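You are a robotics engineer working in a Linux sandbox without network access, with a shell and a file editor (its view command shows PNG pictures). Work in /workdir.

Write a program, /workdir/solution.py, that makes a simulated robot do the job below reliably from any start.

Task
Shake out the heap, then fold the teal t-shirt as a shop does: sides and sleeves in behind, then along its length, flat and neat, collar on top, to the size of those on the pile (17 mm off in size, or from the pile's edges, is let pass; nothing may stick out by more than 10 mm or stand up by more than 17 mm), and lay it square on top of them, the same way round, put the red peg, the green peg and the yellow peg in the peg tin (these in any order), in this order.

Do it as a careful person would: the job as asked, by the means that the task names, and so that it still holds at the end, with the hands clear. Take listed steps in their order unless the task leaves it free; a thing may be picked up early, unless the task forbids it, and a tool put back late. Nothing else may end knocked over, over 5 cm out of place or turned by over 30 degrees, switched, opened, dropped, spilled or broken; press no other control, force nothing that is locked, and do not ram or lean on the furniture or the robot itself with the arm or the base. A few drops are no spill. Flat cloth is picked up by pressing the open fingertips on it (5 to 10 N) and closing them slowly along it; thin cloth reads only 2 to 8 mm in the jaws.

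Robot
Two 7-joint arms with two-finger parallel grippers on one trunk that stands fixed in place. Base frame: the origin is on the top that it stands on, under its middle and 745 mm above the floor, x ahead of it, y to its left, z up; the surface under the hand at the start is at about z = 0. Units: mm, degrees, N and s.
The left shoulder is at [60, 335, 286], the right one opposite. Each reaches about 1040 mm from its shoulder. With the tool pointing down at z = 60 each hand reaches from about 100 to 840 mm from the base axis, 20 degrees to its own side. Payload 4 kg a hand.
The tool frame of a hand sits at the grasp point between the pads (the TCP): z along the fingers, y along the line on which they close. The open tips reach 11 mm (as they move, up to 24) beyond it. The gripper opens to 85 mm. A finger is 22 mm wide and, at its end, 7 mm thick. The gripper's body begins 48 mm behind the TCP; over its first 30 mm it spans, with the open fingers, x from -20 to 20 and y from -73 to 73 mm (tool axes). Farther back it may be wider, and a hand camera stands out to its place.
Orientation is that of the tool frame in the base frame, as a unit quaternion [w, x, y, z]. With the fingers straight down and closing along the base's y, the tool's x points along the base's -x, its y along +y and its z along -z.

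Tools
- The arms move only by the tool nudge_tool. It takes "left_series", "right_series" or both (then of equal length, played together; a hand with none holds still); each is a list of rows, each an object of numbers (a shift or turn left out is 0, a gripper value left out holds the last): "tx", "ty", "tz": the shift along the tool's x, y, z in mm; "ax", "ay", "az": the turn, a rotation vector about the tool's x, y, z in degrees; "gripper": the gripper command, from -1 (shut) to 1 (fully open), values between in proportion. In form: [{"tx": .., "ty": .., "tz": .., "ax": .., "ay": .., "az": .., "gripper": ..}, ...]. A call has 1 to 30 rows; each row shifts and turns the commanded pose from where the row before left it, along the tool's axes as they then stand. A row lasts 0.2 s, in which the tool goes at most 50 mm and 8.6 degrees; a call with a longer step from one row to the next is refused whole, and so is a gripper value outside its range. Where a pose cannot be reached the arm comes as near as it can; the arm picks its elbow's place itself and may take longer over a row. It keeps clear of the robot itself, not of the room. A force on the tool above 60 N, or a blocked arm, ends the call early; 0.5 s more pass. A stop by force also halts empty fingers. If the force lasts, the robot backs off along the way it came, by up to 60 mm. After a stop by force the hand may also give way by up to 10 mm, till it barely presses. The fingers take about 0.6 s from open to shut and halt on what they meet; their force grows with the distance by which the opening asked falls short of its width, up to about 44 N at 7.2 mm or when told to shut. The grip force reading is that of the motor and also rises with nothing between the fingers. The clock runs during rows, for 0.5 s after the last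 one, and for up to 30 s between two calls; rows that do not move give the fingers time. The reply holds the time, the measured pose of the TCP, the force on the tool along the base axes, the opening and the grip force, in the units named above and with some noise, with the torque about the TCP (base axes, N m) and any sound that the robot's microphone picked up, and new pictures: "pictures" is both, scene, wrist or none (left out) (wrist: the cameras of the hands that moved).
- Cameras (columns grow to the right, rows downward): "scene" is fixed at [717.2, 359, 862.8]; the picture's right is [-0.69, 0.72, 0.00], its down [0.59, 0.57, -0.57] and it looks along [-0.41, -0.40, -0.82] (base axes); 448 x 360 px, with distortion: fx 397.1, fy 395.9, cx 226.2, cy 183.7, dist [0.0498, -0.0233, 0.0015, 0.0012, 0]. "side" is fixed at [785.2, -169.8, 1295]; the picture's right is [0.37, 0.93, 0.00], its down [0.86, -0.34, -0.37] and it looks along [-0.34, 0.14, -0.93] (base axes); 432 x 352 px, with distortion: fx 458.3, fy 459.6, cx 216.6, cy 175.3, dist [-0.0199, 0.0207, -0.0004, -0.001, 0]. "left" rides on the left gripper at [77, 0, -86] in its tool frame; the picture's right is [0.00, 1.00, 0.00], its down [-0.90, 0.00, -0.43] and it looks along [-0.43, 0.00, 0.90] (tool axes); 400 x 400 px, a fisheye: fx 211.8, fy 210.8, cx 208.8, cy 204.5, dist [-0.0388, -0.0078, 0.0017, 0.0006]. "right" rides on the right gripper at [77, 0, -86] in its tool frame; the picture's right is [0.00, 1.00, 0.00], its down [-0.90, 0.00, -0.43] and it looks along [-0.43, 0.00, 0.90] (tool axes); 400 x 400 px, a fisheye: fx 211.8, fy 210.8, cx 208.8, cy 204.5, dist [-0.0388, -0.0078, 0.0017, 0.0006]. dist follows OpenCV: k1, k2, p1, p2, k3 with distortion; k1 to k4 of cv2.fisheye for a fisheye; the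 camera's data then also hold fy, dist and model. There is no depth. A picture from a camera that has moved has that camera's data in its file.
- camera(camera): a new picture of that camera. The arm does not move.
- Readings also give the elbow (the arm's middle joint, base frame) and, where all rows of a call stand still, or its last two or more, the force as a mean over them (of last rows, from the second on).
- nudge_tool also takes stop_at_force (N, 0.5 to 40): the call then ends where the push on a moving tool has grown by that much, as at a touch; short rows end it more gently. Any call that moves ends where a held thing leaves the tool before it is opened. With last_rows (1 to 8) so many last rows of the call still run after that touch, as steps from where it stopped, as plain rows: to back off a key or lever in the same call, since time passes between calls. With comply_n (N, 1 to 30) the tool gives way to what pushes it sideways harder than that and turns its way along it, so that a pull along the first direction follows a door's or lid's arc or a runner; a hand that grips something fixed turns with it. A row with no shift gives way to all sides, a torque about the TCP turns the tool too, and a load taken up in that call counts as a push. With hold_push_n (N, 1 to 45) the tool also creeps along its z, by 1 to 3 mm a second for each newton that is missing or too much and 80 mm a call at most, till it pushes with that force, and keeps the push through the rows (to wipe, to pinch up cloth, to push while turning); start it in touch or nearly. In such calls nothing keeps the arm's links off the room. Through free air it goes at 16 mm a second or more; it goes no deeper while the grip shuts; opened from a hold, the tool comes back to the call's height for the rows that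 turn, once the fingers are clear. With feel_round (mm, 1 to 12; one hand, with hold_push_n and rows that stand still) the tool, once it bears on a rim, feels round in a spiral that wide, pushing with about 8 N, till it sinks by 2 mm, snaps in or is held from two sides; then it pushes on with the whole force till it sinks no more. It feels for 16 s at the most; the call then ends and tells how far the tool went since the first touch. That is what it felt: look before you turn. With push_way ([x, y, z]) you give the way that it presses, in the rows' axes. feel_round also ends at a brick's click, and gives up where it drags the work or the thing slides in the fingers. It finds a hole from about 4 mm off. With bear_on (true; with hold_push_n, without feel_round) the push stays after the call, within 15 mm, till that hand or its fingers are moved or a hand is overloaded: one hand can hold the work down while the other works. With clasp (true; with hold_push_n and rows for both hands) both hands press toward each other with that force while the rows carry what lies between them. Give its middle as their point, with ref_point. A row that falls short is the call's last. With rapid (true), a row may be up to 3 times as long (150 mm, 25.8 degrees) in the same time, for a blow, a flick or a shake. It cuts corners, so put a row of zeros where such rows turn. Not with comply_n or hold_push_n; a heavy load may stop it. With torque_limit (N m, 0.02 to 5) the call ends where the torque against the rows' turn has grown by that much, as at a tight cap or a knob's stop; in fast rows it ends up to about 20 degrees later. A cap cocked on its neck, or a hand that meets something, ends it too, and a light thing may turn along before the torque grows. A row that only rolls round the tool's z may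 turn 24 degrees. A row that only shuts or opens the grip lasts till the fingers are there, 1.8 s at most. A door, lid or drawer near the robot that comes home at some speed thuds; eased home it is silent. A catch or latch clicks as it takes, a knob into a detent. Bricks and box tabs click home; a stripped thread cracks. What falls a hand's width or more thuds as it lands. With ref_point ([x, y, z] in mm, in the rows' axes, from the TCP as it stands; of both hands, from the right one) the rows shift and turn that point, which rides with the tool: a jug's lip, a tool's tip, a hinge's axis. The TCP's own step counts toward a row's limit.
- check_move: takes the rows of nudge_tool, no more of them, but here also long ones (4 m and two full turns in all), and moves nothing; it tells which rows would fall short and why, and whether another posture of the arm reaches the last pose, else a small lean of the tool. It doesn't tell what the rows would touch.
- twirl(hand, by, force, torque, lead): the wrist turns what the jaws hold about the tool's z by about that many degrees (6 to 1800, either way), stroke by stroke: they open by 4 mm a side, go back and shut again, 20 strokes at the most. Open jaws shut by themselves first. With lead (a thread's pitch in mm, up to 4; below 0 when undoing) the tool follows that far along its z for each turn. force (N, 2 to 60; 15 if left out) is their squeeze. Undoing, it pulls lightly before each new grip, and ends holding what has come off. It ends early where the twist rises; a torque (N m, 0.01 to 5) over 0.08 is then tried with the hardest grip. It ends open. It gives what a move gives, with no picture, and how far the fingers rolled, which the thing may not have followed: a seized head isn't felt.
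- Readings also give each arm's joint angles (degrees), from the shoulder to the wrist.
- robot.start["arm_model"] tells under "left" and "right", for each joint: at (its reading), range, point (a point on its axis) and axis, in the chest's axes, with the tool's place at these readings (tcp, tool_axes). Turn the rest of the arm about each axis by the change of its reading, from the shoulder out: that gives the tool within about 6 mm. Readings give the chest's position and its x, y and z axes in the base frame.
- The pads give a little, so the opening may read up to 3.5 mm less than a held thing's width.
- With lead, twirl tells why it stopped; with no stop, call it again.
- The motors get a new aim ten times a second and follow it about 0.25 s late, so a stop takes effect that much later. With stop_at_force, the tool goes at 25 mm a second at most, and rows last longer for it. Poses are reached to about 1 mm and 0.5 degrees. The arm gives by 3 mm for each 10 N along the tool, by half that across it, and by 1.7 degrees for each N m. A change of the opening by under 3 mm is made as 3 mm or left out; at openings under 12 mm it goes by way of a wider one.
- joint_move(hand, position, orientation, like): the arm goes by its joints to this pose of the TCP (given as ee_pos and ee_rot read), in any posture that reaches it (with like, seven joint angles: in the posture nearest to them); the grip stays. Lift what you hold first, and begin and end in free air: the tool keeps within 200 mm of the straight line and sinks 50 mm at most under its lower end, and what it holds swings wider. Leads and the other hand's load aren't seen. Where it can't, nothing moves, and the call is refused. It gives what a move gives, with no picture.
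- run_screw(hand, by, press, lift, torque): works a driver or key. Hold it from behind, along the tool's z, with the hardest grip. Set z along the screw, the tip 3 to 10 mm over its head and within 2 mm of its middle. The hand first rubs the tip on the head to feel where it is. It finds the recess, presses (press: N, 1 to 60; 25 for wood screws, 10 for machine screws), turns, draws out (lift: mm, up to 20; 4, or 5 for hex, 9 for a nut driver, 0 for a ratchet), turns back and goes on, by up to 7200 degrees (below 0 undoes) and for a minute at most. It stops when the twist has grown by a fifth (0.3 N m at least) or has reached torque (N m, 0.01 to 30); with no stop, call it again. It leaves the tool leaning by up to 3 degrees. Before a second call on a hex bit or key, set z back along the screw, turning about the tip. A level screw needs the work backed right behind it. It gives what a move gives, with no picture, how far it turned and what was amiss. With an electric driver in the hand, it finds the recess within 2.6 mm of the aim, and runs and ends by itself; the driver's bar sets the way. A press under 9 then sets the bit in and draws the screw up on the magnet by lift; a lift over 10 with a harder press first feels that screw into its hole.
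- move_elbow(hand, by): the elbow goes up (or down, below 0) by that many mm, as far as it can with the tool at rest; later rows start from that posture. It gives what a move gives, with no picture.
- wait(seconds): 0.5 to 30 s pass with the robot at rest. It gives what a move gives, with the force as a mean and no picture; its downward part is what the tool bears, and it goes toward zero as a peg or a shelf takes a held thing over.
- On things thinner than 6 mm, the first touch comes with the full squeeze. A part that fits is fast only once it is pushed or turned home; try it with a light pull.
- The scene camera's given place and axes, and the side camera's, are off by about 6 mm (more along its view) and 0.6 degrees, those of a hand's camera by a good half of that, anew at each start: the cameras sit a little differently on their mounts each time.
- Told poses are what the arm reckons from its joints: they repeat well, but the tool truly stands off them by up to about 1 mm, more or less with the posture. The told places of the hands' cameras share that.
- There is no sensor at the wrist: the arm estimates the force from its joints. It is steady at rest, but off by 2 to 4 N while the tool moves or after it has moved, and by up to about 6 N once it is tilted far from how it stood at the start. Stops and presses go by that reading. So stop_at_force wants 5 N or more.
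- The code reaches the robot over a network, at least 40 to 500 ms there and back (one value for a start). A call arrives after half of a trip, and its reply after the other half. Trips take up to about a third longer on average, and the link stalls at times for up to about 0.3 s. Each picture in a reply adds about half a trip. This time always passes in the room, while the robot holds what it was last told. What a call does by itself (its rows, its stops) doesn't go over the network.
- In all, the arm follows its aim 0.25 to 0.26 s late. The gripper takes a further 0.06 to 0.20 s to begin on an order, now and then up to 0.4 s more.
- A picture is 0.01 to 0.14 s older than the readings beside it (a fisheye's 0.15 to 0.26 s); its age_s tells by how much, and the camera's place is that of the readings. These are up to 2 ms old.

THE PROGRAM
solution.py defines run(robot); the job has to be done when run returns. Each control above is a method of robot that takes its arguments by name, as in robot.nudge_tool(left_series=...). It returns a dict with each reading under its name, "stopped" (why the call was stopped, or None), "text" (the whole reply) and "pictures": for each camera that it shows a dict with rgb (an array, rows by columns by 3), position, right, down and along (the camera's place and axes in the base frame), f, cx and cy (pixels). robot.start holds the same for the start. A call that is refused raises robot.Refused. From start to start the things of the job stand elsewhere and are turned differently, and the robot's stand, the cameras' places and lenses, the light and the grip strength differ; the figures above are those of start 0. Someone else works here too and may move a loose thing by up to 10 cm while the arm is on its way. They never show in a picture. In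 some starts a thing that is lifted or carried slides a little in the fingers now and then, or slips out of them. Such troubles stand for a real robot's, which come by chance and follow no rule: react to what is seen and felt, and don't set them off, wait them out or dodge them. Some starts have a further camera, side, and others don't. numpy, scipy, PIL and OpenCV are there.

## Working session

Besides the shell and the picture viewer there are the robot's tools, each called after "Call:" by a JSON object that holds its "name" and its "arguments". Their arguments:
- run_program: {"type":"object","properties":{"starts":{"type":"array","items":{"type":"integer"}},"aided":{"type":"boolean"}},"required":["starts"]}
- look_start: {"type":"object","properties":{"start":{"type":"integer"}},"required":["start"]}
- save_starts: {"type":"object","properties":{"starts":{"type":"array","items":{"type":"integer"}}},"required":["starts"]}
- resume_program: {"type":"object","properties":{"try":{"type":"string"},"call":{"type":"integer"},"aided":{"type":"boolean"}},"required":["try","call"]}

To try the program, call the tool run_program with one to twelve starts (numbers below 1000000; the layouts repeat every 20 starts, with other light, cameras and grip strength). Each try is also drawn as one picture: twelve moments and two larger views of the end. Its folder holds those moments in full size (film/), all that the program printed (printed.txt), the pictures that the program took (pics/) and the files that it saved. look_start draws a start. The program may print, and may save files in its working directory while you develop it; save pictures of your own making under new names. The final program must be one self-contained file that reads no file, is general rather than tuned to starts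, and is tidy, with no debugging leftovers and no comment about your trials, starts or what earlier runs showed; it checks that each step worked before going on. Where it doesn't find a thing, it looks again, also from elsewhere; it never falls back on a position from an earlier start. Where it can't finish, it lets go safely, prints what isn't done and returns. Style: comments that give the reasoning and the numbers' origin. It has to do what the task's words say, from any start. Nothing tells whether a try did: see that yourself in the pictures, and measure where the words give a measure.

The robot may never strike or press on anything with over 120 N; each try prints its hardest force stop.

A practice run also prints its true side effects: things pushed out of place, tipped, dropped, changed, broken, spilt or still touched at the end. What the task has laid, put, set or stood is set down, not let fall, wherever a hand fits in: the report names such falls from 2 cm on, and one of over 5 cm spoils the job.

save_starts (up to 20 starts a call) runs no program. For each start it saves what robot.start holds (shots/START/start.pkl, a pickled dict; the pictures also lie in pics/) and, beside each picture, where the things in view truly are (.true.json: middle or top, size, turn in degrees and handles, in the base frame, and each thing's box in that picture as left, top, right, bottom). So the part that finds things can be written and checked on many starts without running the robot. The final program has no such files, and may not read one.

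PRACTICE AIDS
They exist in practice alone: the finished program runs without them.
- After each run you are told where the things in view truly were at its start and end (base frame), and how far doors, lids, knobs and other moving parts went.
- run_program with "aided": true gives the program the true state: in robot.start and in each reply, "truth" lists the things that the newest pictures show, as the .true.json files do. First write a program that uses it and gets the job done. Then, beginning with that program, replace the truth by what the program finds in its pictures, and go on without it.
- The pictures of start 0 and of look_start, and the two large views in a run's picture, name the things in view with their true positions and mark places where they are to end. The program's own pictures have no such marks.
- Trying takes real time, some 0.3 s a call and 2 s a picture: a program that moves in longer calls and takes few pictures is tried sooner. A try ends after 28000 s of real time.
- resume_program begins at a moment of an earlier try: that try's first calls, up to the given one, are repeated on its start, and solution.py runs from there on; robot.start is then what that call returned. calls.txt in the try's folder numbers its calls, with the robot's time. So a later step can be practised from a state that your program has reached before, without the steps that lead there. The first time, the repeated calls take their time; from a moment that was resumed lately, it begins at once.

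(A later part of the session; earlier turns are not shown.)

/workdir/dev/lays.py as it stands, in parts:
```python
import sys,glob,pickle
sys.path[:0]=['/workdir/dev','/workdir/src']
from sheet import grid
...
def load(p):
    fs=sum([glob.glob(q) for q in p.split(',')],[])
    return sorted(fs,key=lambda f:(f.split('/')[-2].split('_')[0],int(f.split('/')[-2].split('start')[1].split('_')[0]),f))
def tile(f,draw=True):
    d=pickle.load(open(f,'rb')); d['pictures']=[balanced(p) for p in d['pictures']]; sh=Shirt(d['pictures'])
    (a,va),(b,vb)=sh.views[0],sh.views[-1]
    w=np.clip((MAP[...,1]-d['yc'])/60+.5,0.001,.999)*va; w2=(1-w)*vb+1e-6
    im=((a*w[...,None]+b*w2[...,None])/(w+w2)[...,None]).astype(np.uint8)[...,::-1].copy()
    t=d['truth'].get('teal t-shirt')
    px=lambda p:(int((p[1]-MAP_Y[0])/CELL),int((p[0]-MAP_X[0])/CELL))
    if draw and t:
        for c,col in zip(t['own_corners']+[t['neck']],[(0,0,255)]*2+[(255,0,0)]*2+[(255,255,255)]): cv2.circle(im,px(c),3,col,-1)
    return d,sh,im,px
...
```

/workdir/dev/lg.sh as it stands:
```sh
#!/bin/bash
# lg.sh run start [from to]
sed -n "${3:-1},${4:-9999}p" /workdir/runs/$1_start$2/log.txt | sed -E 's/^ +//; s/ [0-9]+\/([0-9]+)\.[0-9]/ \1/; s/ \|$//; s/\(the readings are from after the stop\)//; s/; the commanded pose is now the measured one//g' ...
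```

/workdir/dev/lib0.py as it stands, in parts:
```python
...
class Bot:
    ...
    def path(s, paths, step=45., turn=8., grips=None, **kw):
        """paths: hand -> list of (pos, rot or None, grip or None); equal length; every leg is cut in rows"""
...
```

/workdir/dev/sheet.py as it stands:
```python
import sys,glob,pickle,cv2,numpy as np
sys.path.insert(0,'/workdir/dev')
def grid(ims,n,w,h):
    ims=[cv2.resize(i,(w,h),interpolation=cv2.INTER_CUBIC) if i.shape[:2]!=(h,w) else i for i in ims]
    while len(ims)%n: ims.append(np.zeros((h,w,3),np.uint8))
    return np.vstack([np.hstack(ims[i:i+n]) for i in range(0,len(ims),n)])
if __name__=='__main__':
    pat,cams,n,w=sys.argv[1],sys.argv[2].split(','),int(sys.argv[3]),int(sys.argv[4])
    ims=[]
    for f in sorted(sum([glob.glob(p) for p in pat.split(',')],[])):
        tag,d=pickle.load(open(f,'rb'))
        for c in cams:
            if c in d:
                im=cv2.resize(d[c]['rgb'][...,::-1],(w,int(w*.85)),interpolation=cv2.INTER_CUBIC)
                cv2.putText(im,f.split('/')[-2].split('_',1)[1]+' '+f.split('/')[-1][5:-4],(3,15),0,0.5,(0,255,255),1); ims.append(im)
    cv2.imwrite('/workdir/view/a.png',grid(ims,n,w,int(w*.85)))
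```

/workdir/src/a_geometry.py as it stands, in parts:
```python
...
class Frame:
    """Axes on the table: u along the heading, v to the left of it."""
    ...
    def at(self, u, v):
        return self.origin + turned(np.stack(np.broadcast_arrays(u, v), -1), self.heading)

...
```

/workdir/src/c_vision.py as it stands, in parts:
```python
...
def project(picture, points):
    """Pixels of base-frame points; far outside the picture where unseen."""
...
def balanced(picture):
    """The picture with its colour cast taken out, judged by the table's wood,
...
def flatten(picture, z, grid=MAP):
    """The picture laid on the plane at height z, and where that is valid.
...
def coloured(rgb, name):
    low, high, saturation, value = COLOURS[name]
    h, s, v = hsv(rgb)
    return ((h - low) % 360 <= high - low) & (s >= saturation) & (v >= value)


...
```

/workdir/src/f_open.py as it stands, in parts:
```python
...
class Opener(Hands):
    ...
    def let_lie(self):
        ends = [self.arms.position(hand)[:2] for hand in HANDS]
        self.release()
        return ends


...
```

View /workdir/view/a.png

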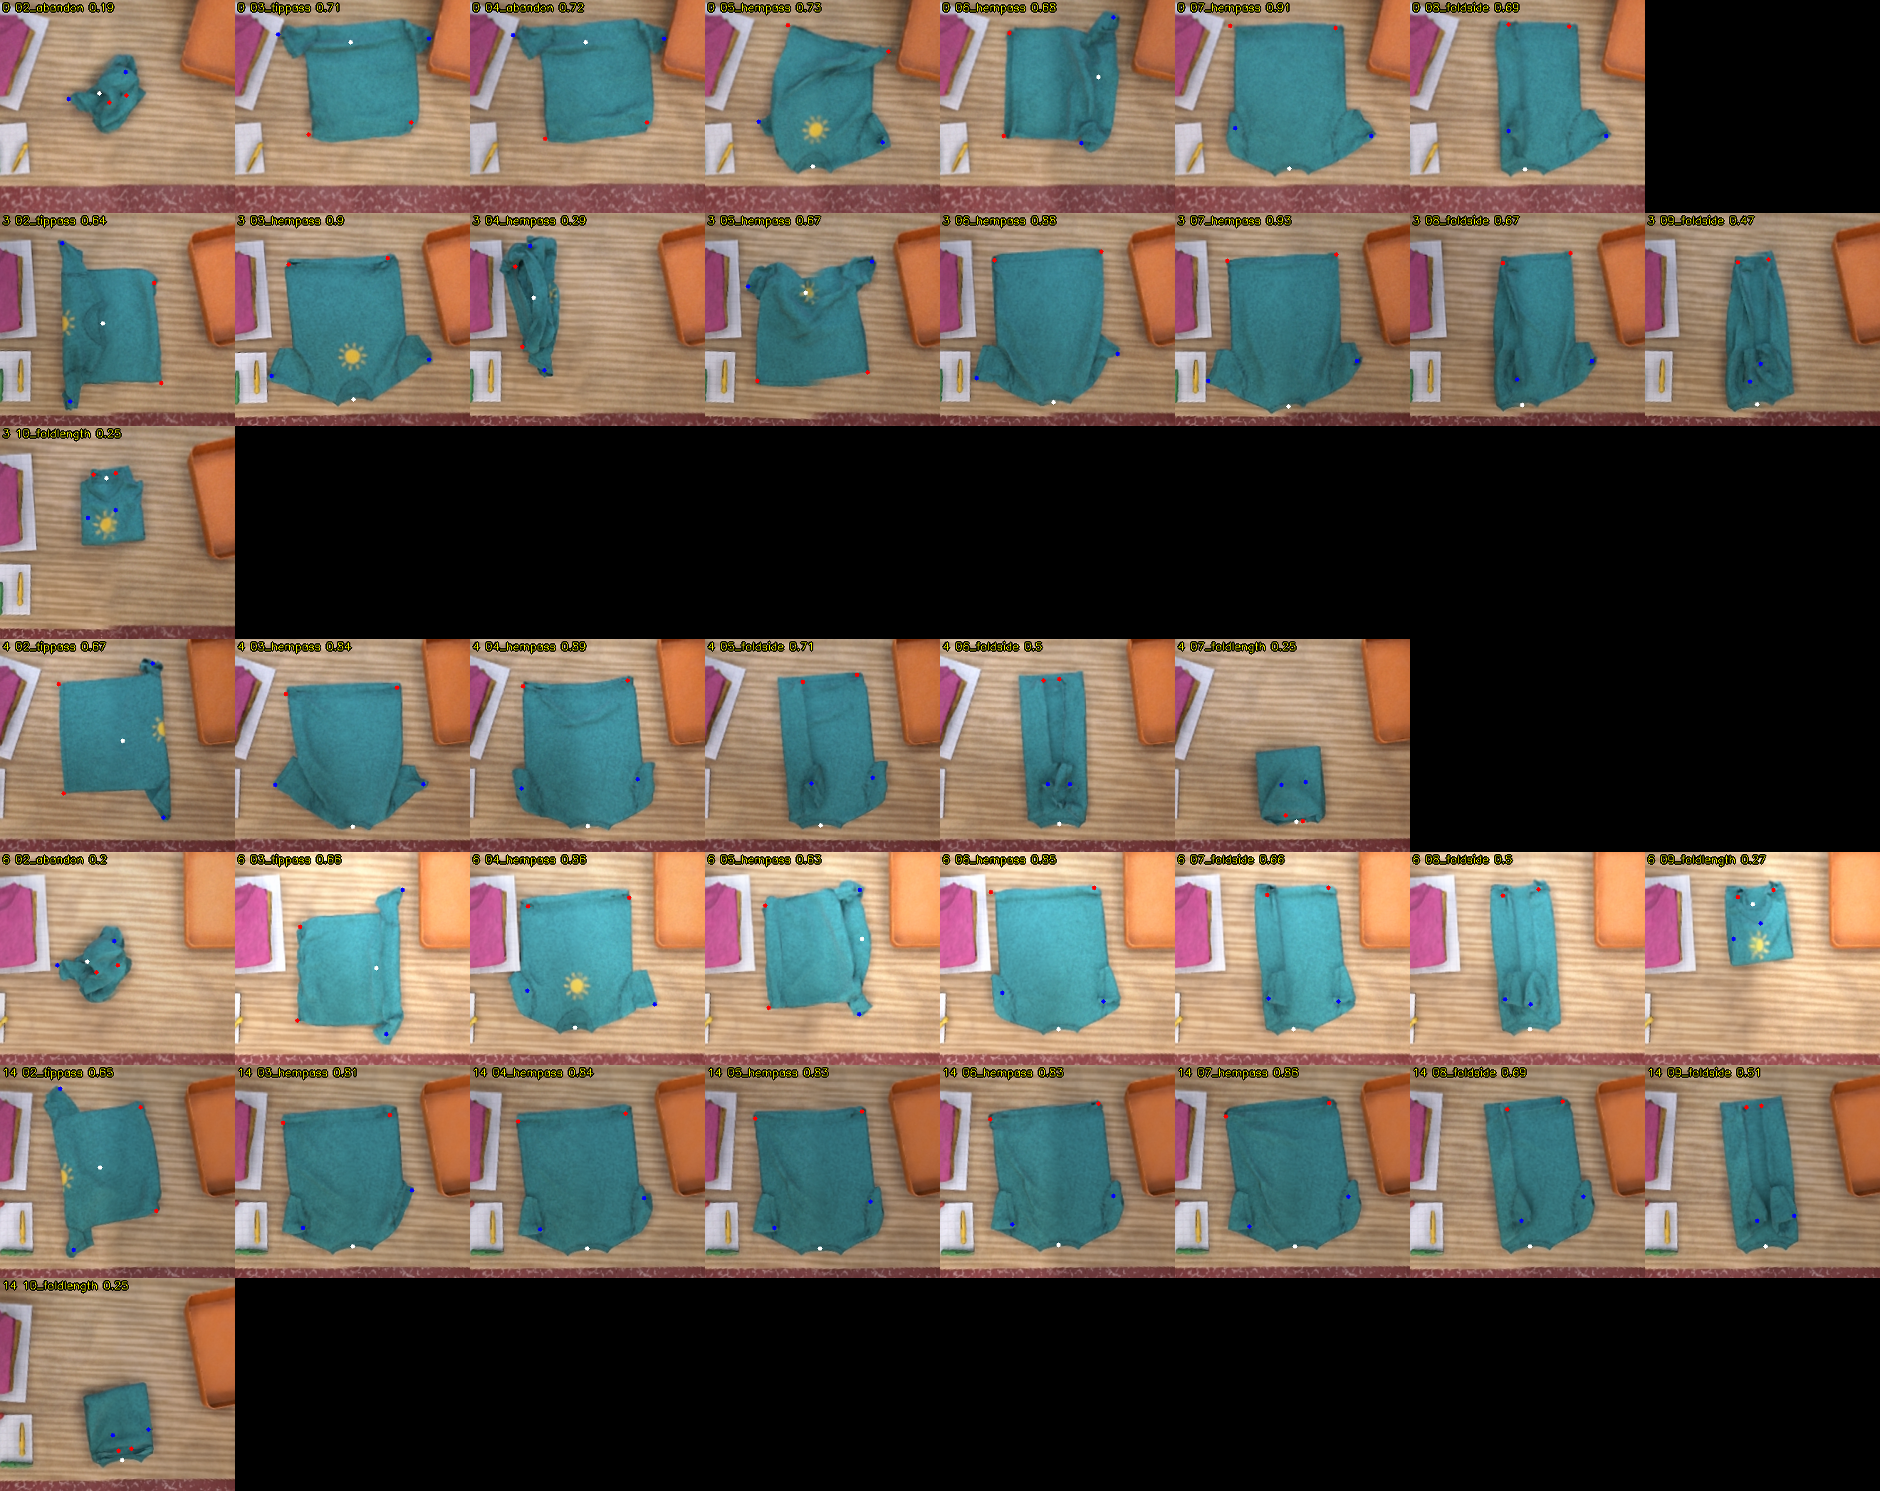

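```bash
cd /workdir && cat > dev/fin.py <<'E'
"""fin.py run starts tags: close-ups. ortho for top views, raw for oblique, scene crop with 'scene:tag'"""
import sys
sys.path[:0]=['/workdir/dev']
from lays import *
run,starts,tags=sys.argv[1],sys.argv[2].split(','),sys.argv[3].split(','); W=int(sys.argv[4]) if len(sys.argv)>4 else 380
def bright(im):
    m=coloured(im[...,::-1].copy(),'teal'); g=150/max(40,np.median(im[...,1][m])) if m.any() else 1
    return np.clip(im*g,0,255).astype(np.uint8)
ims=[]
for s in starts:
    for tag in tags:
        cam,_,tg=tag.rpartition(':')
        fs=load(f'/workdir/runs/{run}_start{s}/snap*_{tg}.pkl')
        if not fs: ims.append(np.zeros((W,W,3),np.uint8)); continue
        f=fs[-1]; d=pickle.load(open(f,'rb')); t=d['truth']['teal t-shirt']; c=np.mean(t['corners'],0)
        if cam:
            p=d['more'][cam]; u,v=project(p,c); r=p['f']*190/np.linalg.norm(c-p['position'])
            im=cv2.warpAffine(p['rgb'][...,::-1],np.array([[W/2/r,0,W/2-u*W/2/r],[0,W/2/r,W/2-v*W/2/r]]),(W,W),flags=cv2.INTER_CUBIC)
        elif tg.startswith('oblique'):
            p=d['pictures'][0]; u,v=project(p,c); r=135
            im=cv2.warpAffine(p['rgb'][...,::-1],np.array([[W/2/r,0,W/2-u*W/2/r],[0,W/2/r,W/2-v*W/2/r]]),(W,W),flags=cv2.INTER_CUBIC)
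        else:
            R=235 if tg in('foldside','hempass') else 160; z=68 if c[2]>40 else 10
            g=np.stack(np.meshgrid(np.linspace(-R,R,W)+c[0],np.linspace(-R,R,W)+c[1],indexing='ij'),-1)
            im=np.mean([flatten(balanced(p),z,g)[0] for p in d['pictures']],0).astype(np.uint8)[...,::-1].copy()
            px=lambda p:(int((p[1]-c[1]+R)/2/R*W),int((p[0]-c[0]+R)/2/R*W))
            if c[2]>40:
                k=d['truth']['folded pink t-shirt']; F=Frame(k['centre'][:2],k['yaw']-90)
                cv2.polylines(im,[np.array([px(p) for p in F.at(np.array([1,1,-1,-1])*114.5,np.array([1,-1,-1,1])*94.5)])],True,(255,255,255),1)
            for q,col in zip(t['own_corners']+[t['neck']],[(0,0,255)]*2+[(255,0,0)]*2+[(255,255,255)]): cv2.circle(im,px(q),3,col,-1)
            for q in t['corners']: cv2.drawMarker(im,px(q),(0,255,255),0,7)
        im=bright(im); cv2.putText(im,f"{s} {tag} top{t['top_z']:.0f}",(3,15),0,0.5,(0,0,0),2); ims.append(im)
n=len(tags)*max(1,1900//W//len(tags))
cv2.imwrite('/workdir/view/a.png',grid(ims,n,W,W))
E
python3 dev/fin.py 005 3,4,6,14 foldside,foldlength,pile,oblique,scene:pile 370; grep -E '^(SNAP.*(fold|pile)|side|edges|strip|length|package|pile)' runs/005_start{3,4,6,14}/log.txt | cut -c15-330
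```

```text
3/log.txt:pile [ 380.6 -354.4] 5.582221518089142 217.42639279520046 173.8036083164779
3/log.txt:side -1 84.90180415823895 {'left': 58.184650479109706, 'right': 90.56247194692651} {'left': 109.04028060332533, 'right': 175.19564739310437}
3/log.txt:SNAP 8 foldside {'corners': [[270,-75,3],[687,-85,4],[629,160,6],[263,124,9]],'top_z': 35,'own_corners': [[290,-65,30],[263,124,9],[567,185,1],[618,-26,23]],'lies_open': 0.67,'neck': [690,-12,2]}
3/log.txt:edges [155. 154. 152. 151. 194. 195. 150.] [53. 63. 76. 79. 81. 84. 86.]
3/log.txt:side 1 90.57071926027214 {'right': 48.80506504744611, 'left': 81.60910333365524} {'right': 90.24859374685926, 'left': 154.8163278793935}
3/log.txt:SNAP 9 foldside {'corners': [[267,-74,4],[687,-84,4],[665,91,7],[262,32,3]],'top_z': 38,'own_corners': [[289,-65,32],[280,20,29],[574,-1,18],[624,-32,21]],'lies_open': 0.47,'neck': [688,-12,2]}
3/log.txt:edges [69. 80. 88. 91. 90. 92. 94.] [57. 67. 80. 83. 87. 96. 92.]
3/log.txt:strip [478.8 -11.2] 1.538698996318459 422.68769383264276 170.52577537657106
3/log.txt:length 9.917454121120926 {'left': 145.27336043357045, 'right': 153.51221338152075} {'left': 294.47653305505924, 'right': 309.37442537535185}
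3/log.txt:SNAP 10 foldlength {'corners': [[269,-74,3],[479,-100,15],[473,78,11],[262,33,2]],'top_z': 49,'own_corners': [[286,-63,28],[282,-2,23],[386,-1,10],[409,-79,10]],'lies_open': 0.25,'neck': [297,-28,30]}
3/log.txt:package [375.5  -9.5] 3.449044390152551 209.6306316805899 175.1721023409365
3/log.txt:SNAP 11 pile {'corners': [[280,-457,55],[494,-441,64],[461,-268,62],[250,-322,65]],'top_z': 86,'own_corners': [[277,-372,61],[250,-322,65],[340,-333,72],[423,-430,62]],'lies_open': 0.28,'neck': [312,-395,83]}
4/log.txt:pile [ 333.6 -308.6] -16.1481379671296 211.7544965994016 170.17355551815757
4/log.txt:side -1 83.08677775907879 {'left': 39.556797015186504, 'right': 74.24865837645169} {'left': 91.11359403037301, 'right': 160.49731675290337}
4/log.txt:SNAP 5 foldside {'corners': [[256,-57,9],[664,-20,8],[602,238,8],[241,170,7]],'top_z': 34,'own_corners': [[271,16,11],[250,168,14],[541,212,4],[556,40,21]],'lies_open': 0.71,'neck': [674,66,2]}
4/log.txt:edges [146. 147. 148. 151. 190. 183. 125.] [96. 93. 88. 85. 84. 81. 79.]
4/log.txt:side 1 81.19087525702247 {'right': 34.53636524581185, 'left': 77.65344438456768} {'right': 81.0727304916237, 'left': 167.30688876913536}
4/log.txt:SNAP 6 foldside {'corners': [[250,-40,9],[661,-11,8],[664,142,6],[239,134,2]],'top_z': 41,'own_corners': [[267,32,11],[262,77,17],[558,106,16],[558,44,24]],'lies_open': 0.5,'neck': [671,76,2]}
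4/log.txt:edges [98. 99. 96. 95. 90. 89. 83.] [78. 77. 74. 71. 72. 69. 69.]
4/log.txt:strip [461.5  63.6] 2.492088125036588 431.85373374775645 167.14745674497985
4/log.txt:length 4.172370274476634 {'left': 190.74523361485444, 'right': 189.00466801684342} {'left': 385.4904672297089, 'right': 382.00933603368685}
4/log.txt:SNAP 7 foldlength {'corners': [[470,-33,15],[659,-6,5],[653,149,6],[456,140,16]],'top_z': 44,'own_corners': [[646,53,14],[663,101,8],[553,109,13],[560,41,20]],'lies_open': 0.25,'neck': [664,82,2]}
4/log.txt:package [560.9  61.4] 4.315247158849047 211.70965998134 164.67653616227472
4/log.txt:SNAP 8 pile {'corners': [[395,-407,82],[435,-253,79],[242,-217,62],[221,-369,57]],'top_z': 92,'own_corners': [[254,-333,55],[279,-248,68],[329,-260,66],[318,-328,57]],'lies_open': 0.24,'neck': [247,-289,55]}
6/log.txt:pile [ 366.3 -274.1] 5.787726718767118 214.1024143410449 172.14599539389172
6/log.txt:side -1 84.07299769694586 {'left': 38.33153613631944, 'right': 61.35675086801271} {'left': 70.66307227263887, 'right': 116.71350173602542}
6/log.txt:SNAP 7 foldside {'corners': [[245,-67,15],[645,-36,9],[586,216,9],[254,164,13]],'top_z': 45,'own_corners': [[271,-25,43],[251,147,2],[570,174,18],[563,-21,11]],'lies_open': 0.66,'neck': [648,49,2]}
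6/log.txt:edges [152. 153. 154. 156. 171. 180. 132.] [83. 86. 86. 83. 82. 83. 81.]
6/log.txt:side 1 85.12425888751903 {'right': 36.77789764429173, 'left': 60.07869731212696} {'right': 67.55579528858347, 'left': 114.15739462425393}
6/log.txt:SNAP 8 foldside {'corners': [[246,-65,15],[646,-33,9],[633,140,5],[230,97,7]],'top_z': 44,'own_corners': [[272,-24,31],[254,77,30],[579,55,15],[564,-18,11]],'lies_open': 0.5,'neck': [648,52,2]}
6/log.txt:edges [92. 97. 98. 97. 92. 94. 92.] [81. 86. 85. 83. 80. 81. 78.]
6/log.txt:strip [446.9  39.5] 4.8318355878311365 425.32312431002345 178.32010372159792
6/log.txt:length 14.559147813966831 {'left': 145.3411320059986, 'right': 149.22600861484716} {'left': 292.68226401199723, 'right': 300.4520172296944}
6/log.txt:SNAP 9 foldlength {'corners': [[249,-67,14],[463,-51,9],[446,135,6],[231,97,7]],'top_z': 40,'own_corners': [[276,-24,32],[256,76,28],[350,41,12],[394,-35,12]],'lies_open': 0.27,'neck': [297,18,7]}
6/log.txt:package [350.9  32.2] 5.854423157393512 223.70269426825953 181.93536750861705
6/log.txt:SNAP 10 pile {'corners': [[271,-392,64],[465,-360,58],[435,-182,57],[249,-215,80]],'top_z': 94,'own_corners': [[252,-336,88],[244,-223,74],[317,-272,57],[394,-345,60]],'lies_open': 0.27,'neck': [298,-304,77]}
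14/log.txt:pile [ 366.3 -385.3] -1.383498125812082 217.44189057827725 174.23932773886293
14/log.txt:side -1 85.11966386943146 {'left': 48.12943213672355, 'right': 80.29018195957852} {'left': 90.2588642734471, 'right': 154.58036391915704}
14/log.txt:SNAP 8 foldside {'corners': [[256,-133,2],[675,-58,2],[596,160,8],[244,95,14]],'top_z': 37,'own_corners': [[274,-67,36],[253,89,23],[520,147,1],[589,-28,7]],'lies_open': 0.69,'neck': [660,-4,2]}
14/log.txt:edges [152. 153. 153. 152. 178. 175. 152.] [87. 93. 94. 96. 97. 97. 98.]
14/log.txt:side 1 74.66359985886186 {'right': 45.1778826612416, 'left': 58.72111838044552} {'right': 84.35576532248318, 'left': 111.44223676089103}
14/log.txt:SNAP 9 foldside {'corners': [[253,-128,2],[655,-79,8],[642,88,5],[231,40,8]],'top_z': 37,'own_corners': [[269,-55,26],[264,-14,5],[575,78,15],[589,-25,7]],'lies_open': 0.51,'neck': [660,-1,2]}
14/log.txt:edges [87. 89. 88. 90. 83. 86. 80.] [83. 89. 92. 92. 95. 94. 94.]
14/log.txt:strip [460.1 -16.8] 6.945734860667699 431.3305552240071 178.24808684645078
14/log.txt:length -1.7766129662736887 {'left': 183.2010989496962, 'right': 184.6295876810804} {'left': 352.4021978993924, 'right': 355.2591753621608}
14/log.txt:SNAP 10 foldlength {'corners': [[482,-105,20],[661,-77,5],[643,89,4],[446,69,7]],'top_z': 46,'own_corners': [[637,-8,10],[630,28,28],[576,77,12],[592,-24,5]],'lies_open': 0.25,'neck': [662,2,2]}
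14/log.txt:package [561.8  -4.8] 8.334949175532529 216.31792724020232 179.61443487246893
```

View /workdir/view/a.png

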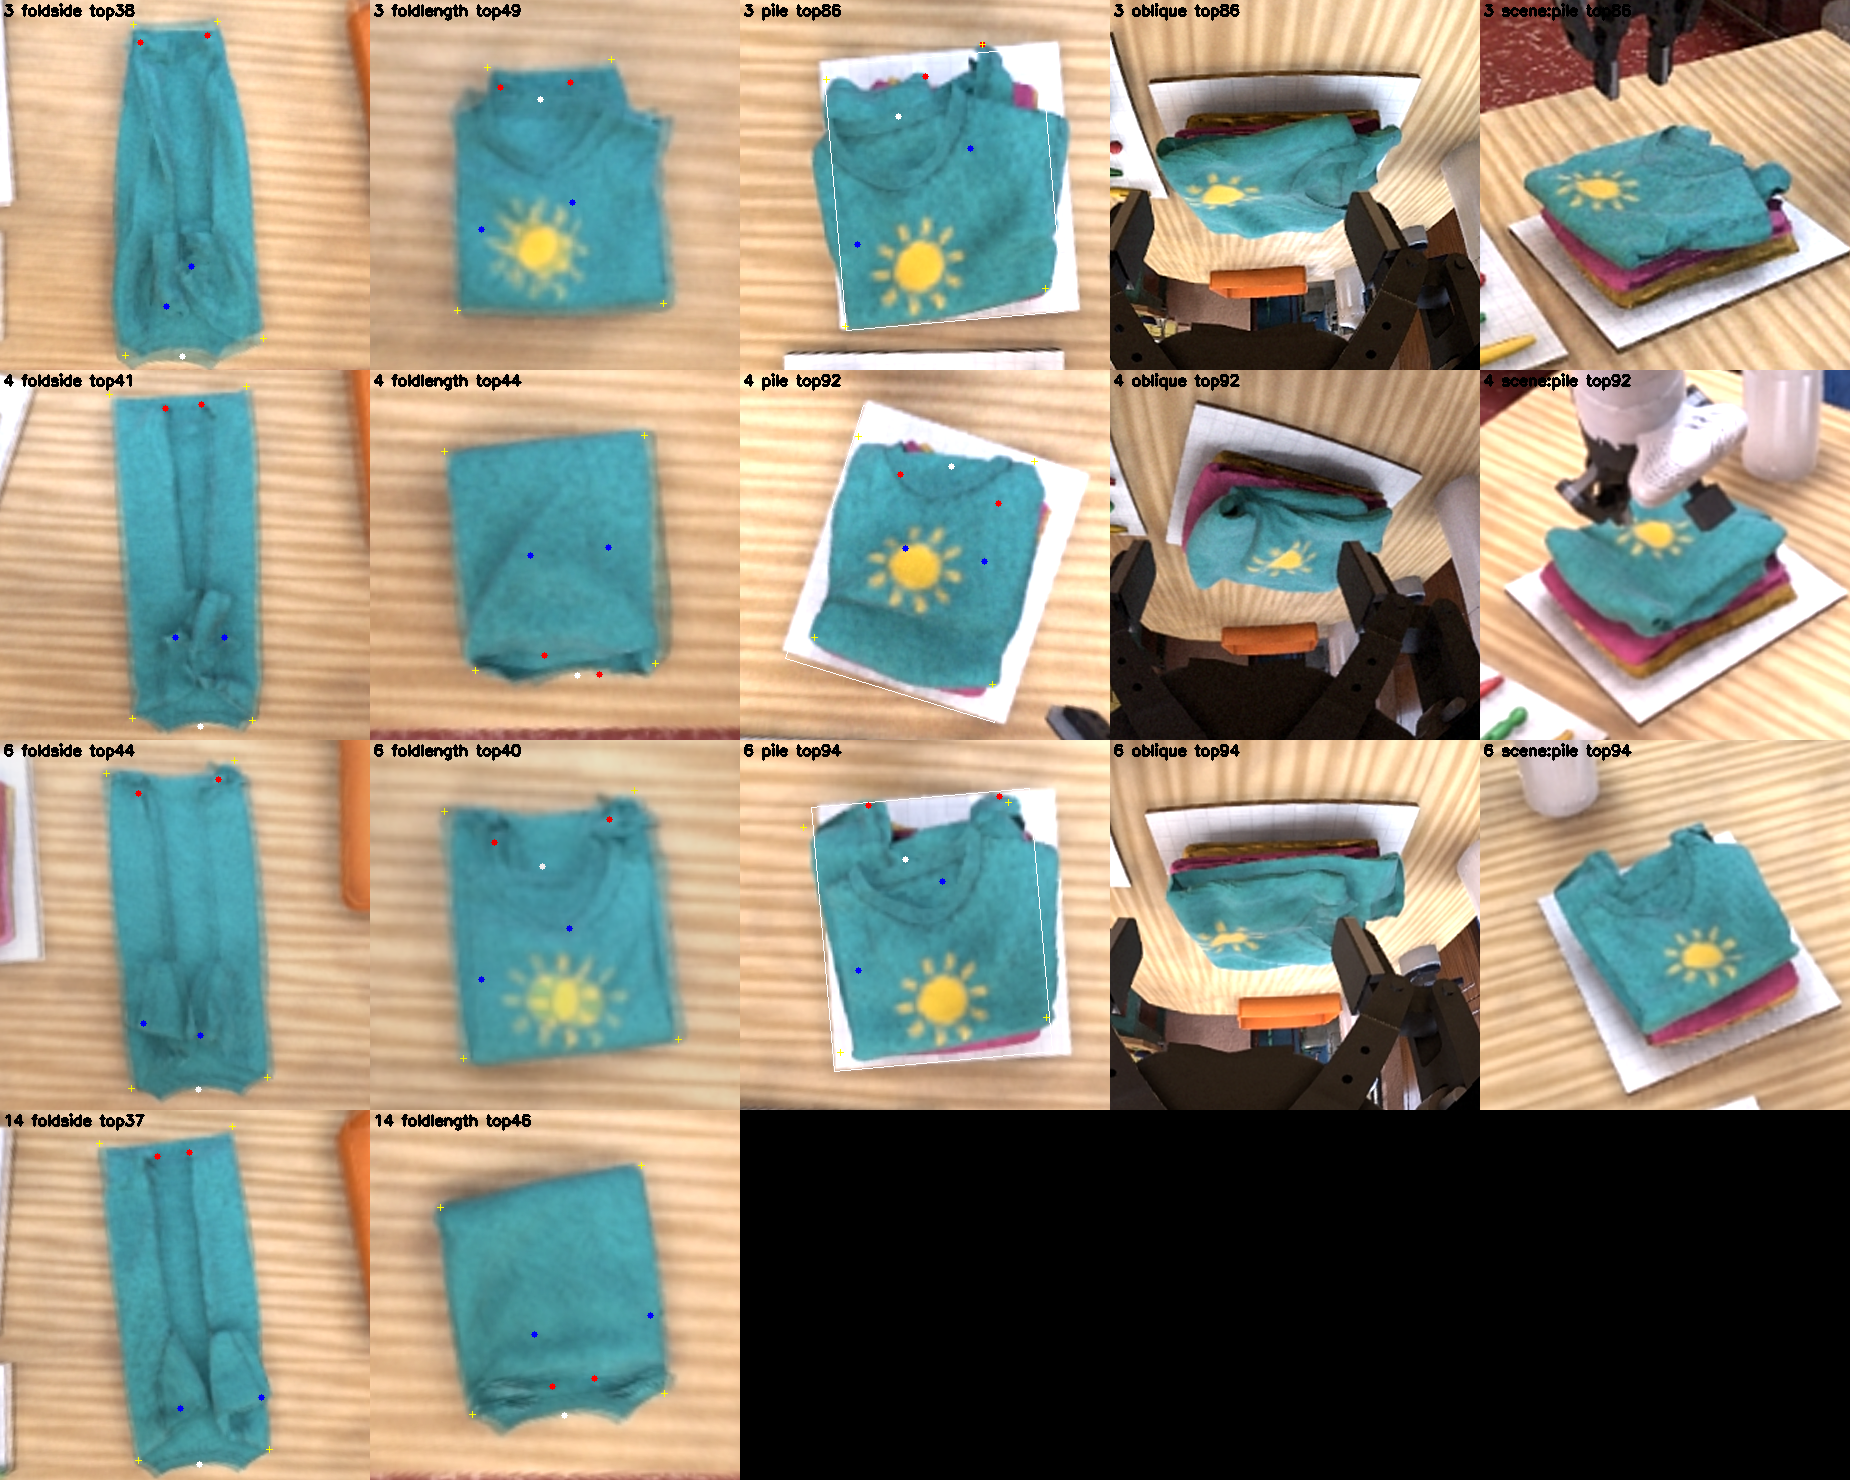

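```bash
cd /workdir && for s in 0 1 2 3 4 5 6 7 8 9 12 14; do grep -E 'STOP|out of reach|little' runs/005_start$s/log.txt | grep -v File | sed -E "s/^ +/s$s /; s/ [0-9]+\/[0-9.]+//; s/hand out of reach, approached as far as the arm can//g; s/ \(1 is at the shoulder\)//g; s/; the commanded.*//; s/ f\[[^]]*\]//g; s/the arm would meet the other arm/MEET/g; s/short by //g" | cut -c1-300; done; python3 - <<'E'
import pickle
d=pickle.load(open('/workdir/shots/3/start.pkl','rb'))
print([j['range'] for j in d['arm_model']['left']['joints']] if 'joints' in d['arm_model']['left'] else d['arm_model']['left'])
E
W=200 dev/lg.sh 005 14 | tail -22 | head -9
```

```text
the left hand has too little cloth
the left hand has too little cloth
s0 #58 pinch n12 L[536,480,154] w40.9 j[-91,92,-33] e449 R[239,383,163] w40.0 j[22,99,-80] e390 |right : row 9 (row 9: joint 4 at its end; 12.0 mm and 1.0 degrees)
s0 #59 pinch n3 L[537,480,66] w40.9 j[-92,92,-39] e358 R[236,387,102] w40.0 j[23,87,-82] e396 |right : row 2 (row 2: MEET; 32.0 mm and 0.0 degrees)
s0 #60 pinch n8 L[537,478,45] w29.5 j[-91,90,-39] e346 R[235,387,98] w30.1 j[23,86,-82] e395 |right : row 1 (row 1: MEET; 34.0 mm and 0.0 degrees)
s0 raise Trouble('the %s hand has too little cloth' % hand)
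<run_path>.Trouble: the left hand has too little cloth
s3 #37 lay_across n27 L[296,-140,481] w3.1 j[-52,107,-79] e645 R[579,-131,481] w3.1 j[1,106,-18] e647 |left : row 14 (row 14: MEET; 6.0 mm and 2.0 degrees)
s3 #38 release n5 L[294,-132,539] w33.9 j[-14,119,-67] e644 R[571,-136,523] w34.3 j[-4,118,-19] e630 |left : row 5 (row 5: joint 6 at its end; 32.0 mm and 1.0 degrees) |right : row 5 (row 5: joint 6 at its end; 47.0 mm and 0.0 degrees
s3 #98 main n15 L[441,-268,257] w40.2 j[-25,105,25] e452 R[462,-428,182] w40.2 j[50,64,-38] e651 |left : row 3 (row 3: joint 4 at its end; 23.0 mm and 0.0 degrees)
s4 #63 main n14 L[440,-244,244] w40.1 j[-20,109,-128] e425 R[410,-410,168] w40.1 j[-33,85,76] e598 |left : row 3 (row 3: joint 4 at its end; 25.0 mm and 0.0 degrees)
s5 #8 pinch n5 L[455,78,28] w40.0 j[1,36,7] e593 R[459,-106,36] w39.6 j[0,34,-24] e605 STOP stopped in row 3 (right hand): the held thing left the tool
s5 #79 look n11 L[234,-110,155] w85.1 j[-18,56,-123] e640 R[641,-140,157] w85.1 j[21,73,37] e561 |left : row 2 (row 2: MEET; 4.0 mm and 0.0 degrees)
the left hand has too little cloth
the left hand has too little cloth
s7 #18 lay_along n21 L[276,345,29] w0.0 j[4,20,19] e643 R[323,76,33] w3.2 j[13,38,-36] e589 STOP stopped in row 21 (left hand): the held thing left the tool
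s7 #19 release n5 L[276,345,29] w0.0 j[4,20,19] e644 R[322,77,33] w34.4 j[13,38,-36] e589 STOP stopped in row 1 (left hand): the held thing left the tool
s7 #44 pinch n12 L[246,306,182] w40.9 j[-76,72,-13] e667 R[341,129,187] w40.3 j[9,66,-104] e623 |right : row 8 (row 8: MEET; 5.0 mm and 1.0 degrees)
s7 #45 pinch n4 L[234,299,88] w40.9 j[-60,59,-29] e611 R[334,134,64] w40.3 j[-68,72,-158] e463 |left : row 3 (row 3: MEET; 22.0 mm and 1.0 degrees)
s7 #46 pinch n8 L[234,299,84] w29.5 j[-59,59,-30] e609 R[333,134,44] w30.4 j[-66,70,-159] e454 |left : row 1 (row 1: MEET; 27.0 mm and 1.0 degrees)
the left hand has too little cloth
s7 #47 look n10 L[233,299,107] w29.5 j[-63,62,-25] e626 R[333,134,49] w30.4 j[-66,70,-159] e458 |right : row 1 (row 1: MEET; 38.0 mm and 0.0 degrees)
s8 #37 lay_across n27 L[249,-174,472] w3.1 j[-40,105,-80] e646 R[532,-173,434] w3.5 j[-2,97,-18] e674 |left : row 15 (row 15: MEET; 35.0 mm and 1.0 degrees)
s8 #38 release n5 L[246,-166,521] w34.3 j[-25,117,-74] e637 R[530,-175,516] w33.6 j[-1,117,-18] e656 |left : row 5 (row 5: joint 6 at its end; 41.0 mm and 0.0 degrees) |right : row 5 (row 5: joint 6 at its end; 8.0 mm and 0.0 degrees)
the right hand has too little cloth
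s9 #20 tip_pass n1 L[396,162,500] w5.1 j[14,104,-16] e704 R[395,-221,499] w0.0 j[-1,106,-9] e705 STOP stopped in row 1 (right hand): the held thing left the tool
s9 #89 lay_across n21 L[206,-132,62] w4.0 j[9,43,-115] e604 R[633,-145,47] w3.6 j[44,66,58] e491 |left : row 20 (row 20: MEET; 18.0 mm and 0.0 degrees)
s9 #91 look n10 L[218,-116,168] w85.1 j[-4,57,-119] e649 R[607,-148,168] w85.1 j[22,70,37] e588 |left : row 2 (row 2: MEET; 19.0 mm and 2.0 degrees)
the left hand has too little cloth
s12 #35 lay_across n27 L[300,-167,488] w4.0 j[-6,102,-60] e657 R[573,-188,486] w4.3 j[15,105,-15] e659 |left : row 13 (row 13: MEET; 8.0 mm and 2.0 degrees)
s12 #36 release n5 L[294,-157,542] w34.0 j[-5,118,-59] e635 R[565,-190,532] w34.4 j[0,118,-19] e643 |left : row 5 (row 5: joint 6 at its end; 35.0 mm and 0.0 degrees) |right : row 5 (row 5: joint 6 at its end; 44.0 mm and 0.0 degrees
s14 #85 pinch n7 L[484,56,28] w54.4 j[-50,54,10] e510 R[492,-90,34] w18.1 j[-15,37,-128] e587 STOP stopped in row 3 (left hand): the force on the tool passed its limit at 63 N (the readings are from after the stop) (hand on the other arm)
{'at': [43.94, 31.53, 5.66, 51.69, -3.0, 96.97, 140.6], 'range': [[-175.0, 175.0], [-126.0, 126.0], [-175.0, 175.0], [2.0, 145.0], [-175.0, 175.0], [-117.0, 117.0], [-175.0, 175.0]], 'point': [[60.0, 330.0, -128.3], [63.7, 333.9, 0.0], [147.4, 262.1, 179.4], [222.6, 180.8, 358.3], [378.3, 44.3, 383.0], [459.3, -22.7, 395.8], [459.0, -22.7, 228.3]], 'axis': [[0.0, 0.0, -1.0], [0.6939, 0.72, 0.0], [0.3765, -0.3629, 0.8524], [0.6301, 0.7748, 0.0515], [0.7663, -0.6311, 0.1201], [0.6358, 0.7719, -0.0004], [-0.0012, 0.0005, -1.0]], 'slides': [False, False, False, False, False, False, False], 'tcp': [458.9, -22.6, 86.3], 'tool_axes': [[-1.0, 0.0013, 0.0012], [0.0013, 1.0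, 0.0005], [-0.0012, 0.0005, -1.0]]}
package [561.8  -4.8] 8.334949175532529 216.31792724020232 179.61443487246893
#83 244 pinch n15 L[478,59,32] w70.3 f[16,11,-3] j[-50,55,8] e515 R[488,-87,32] w70.3 f[-17,-10,1] j[-18,37,-127] e584
#84 246 pinch n2 L[479,57,23] w72.2 f[32,19,2] j[-48,53,7] e515 R[483,-92,24] w71.8 f[-31,-14,12] j[-17,38,-127] e578
#85 247 pinch n7 L[484,56,28] w54.4 f[-1,1,3] j[-50,54,10] e510 R[492,-90,34] w18.1 f[0,2,4] j[-15,37,-128] e587 STOP stopped in row 3 (left hand): the force on the tool passed its limit at 63 N  (han
Traceback (most recent call last):
File "solution.py", line 1142, in run
try: main(SPY)
~~~~^^^^^
File "solution.py", line 1161, in main
```

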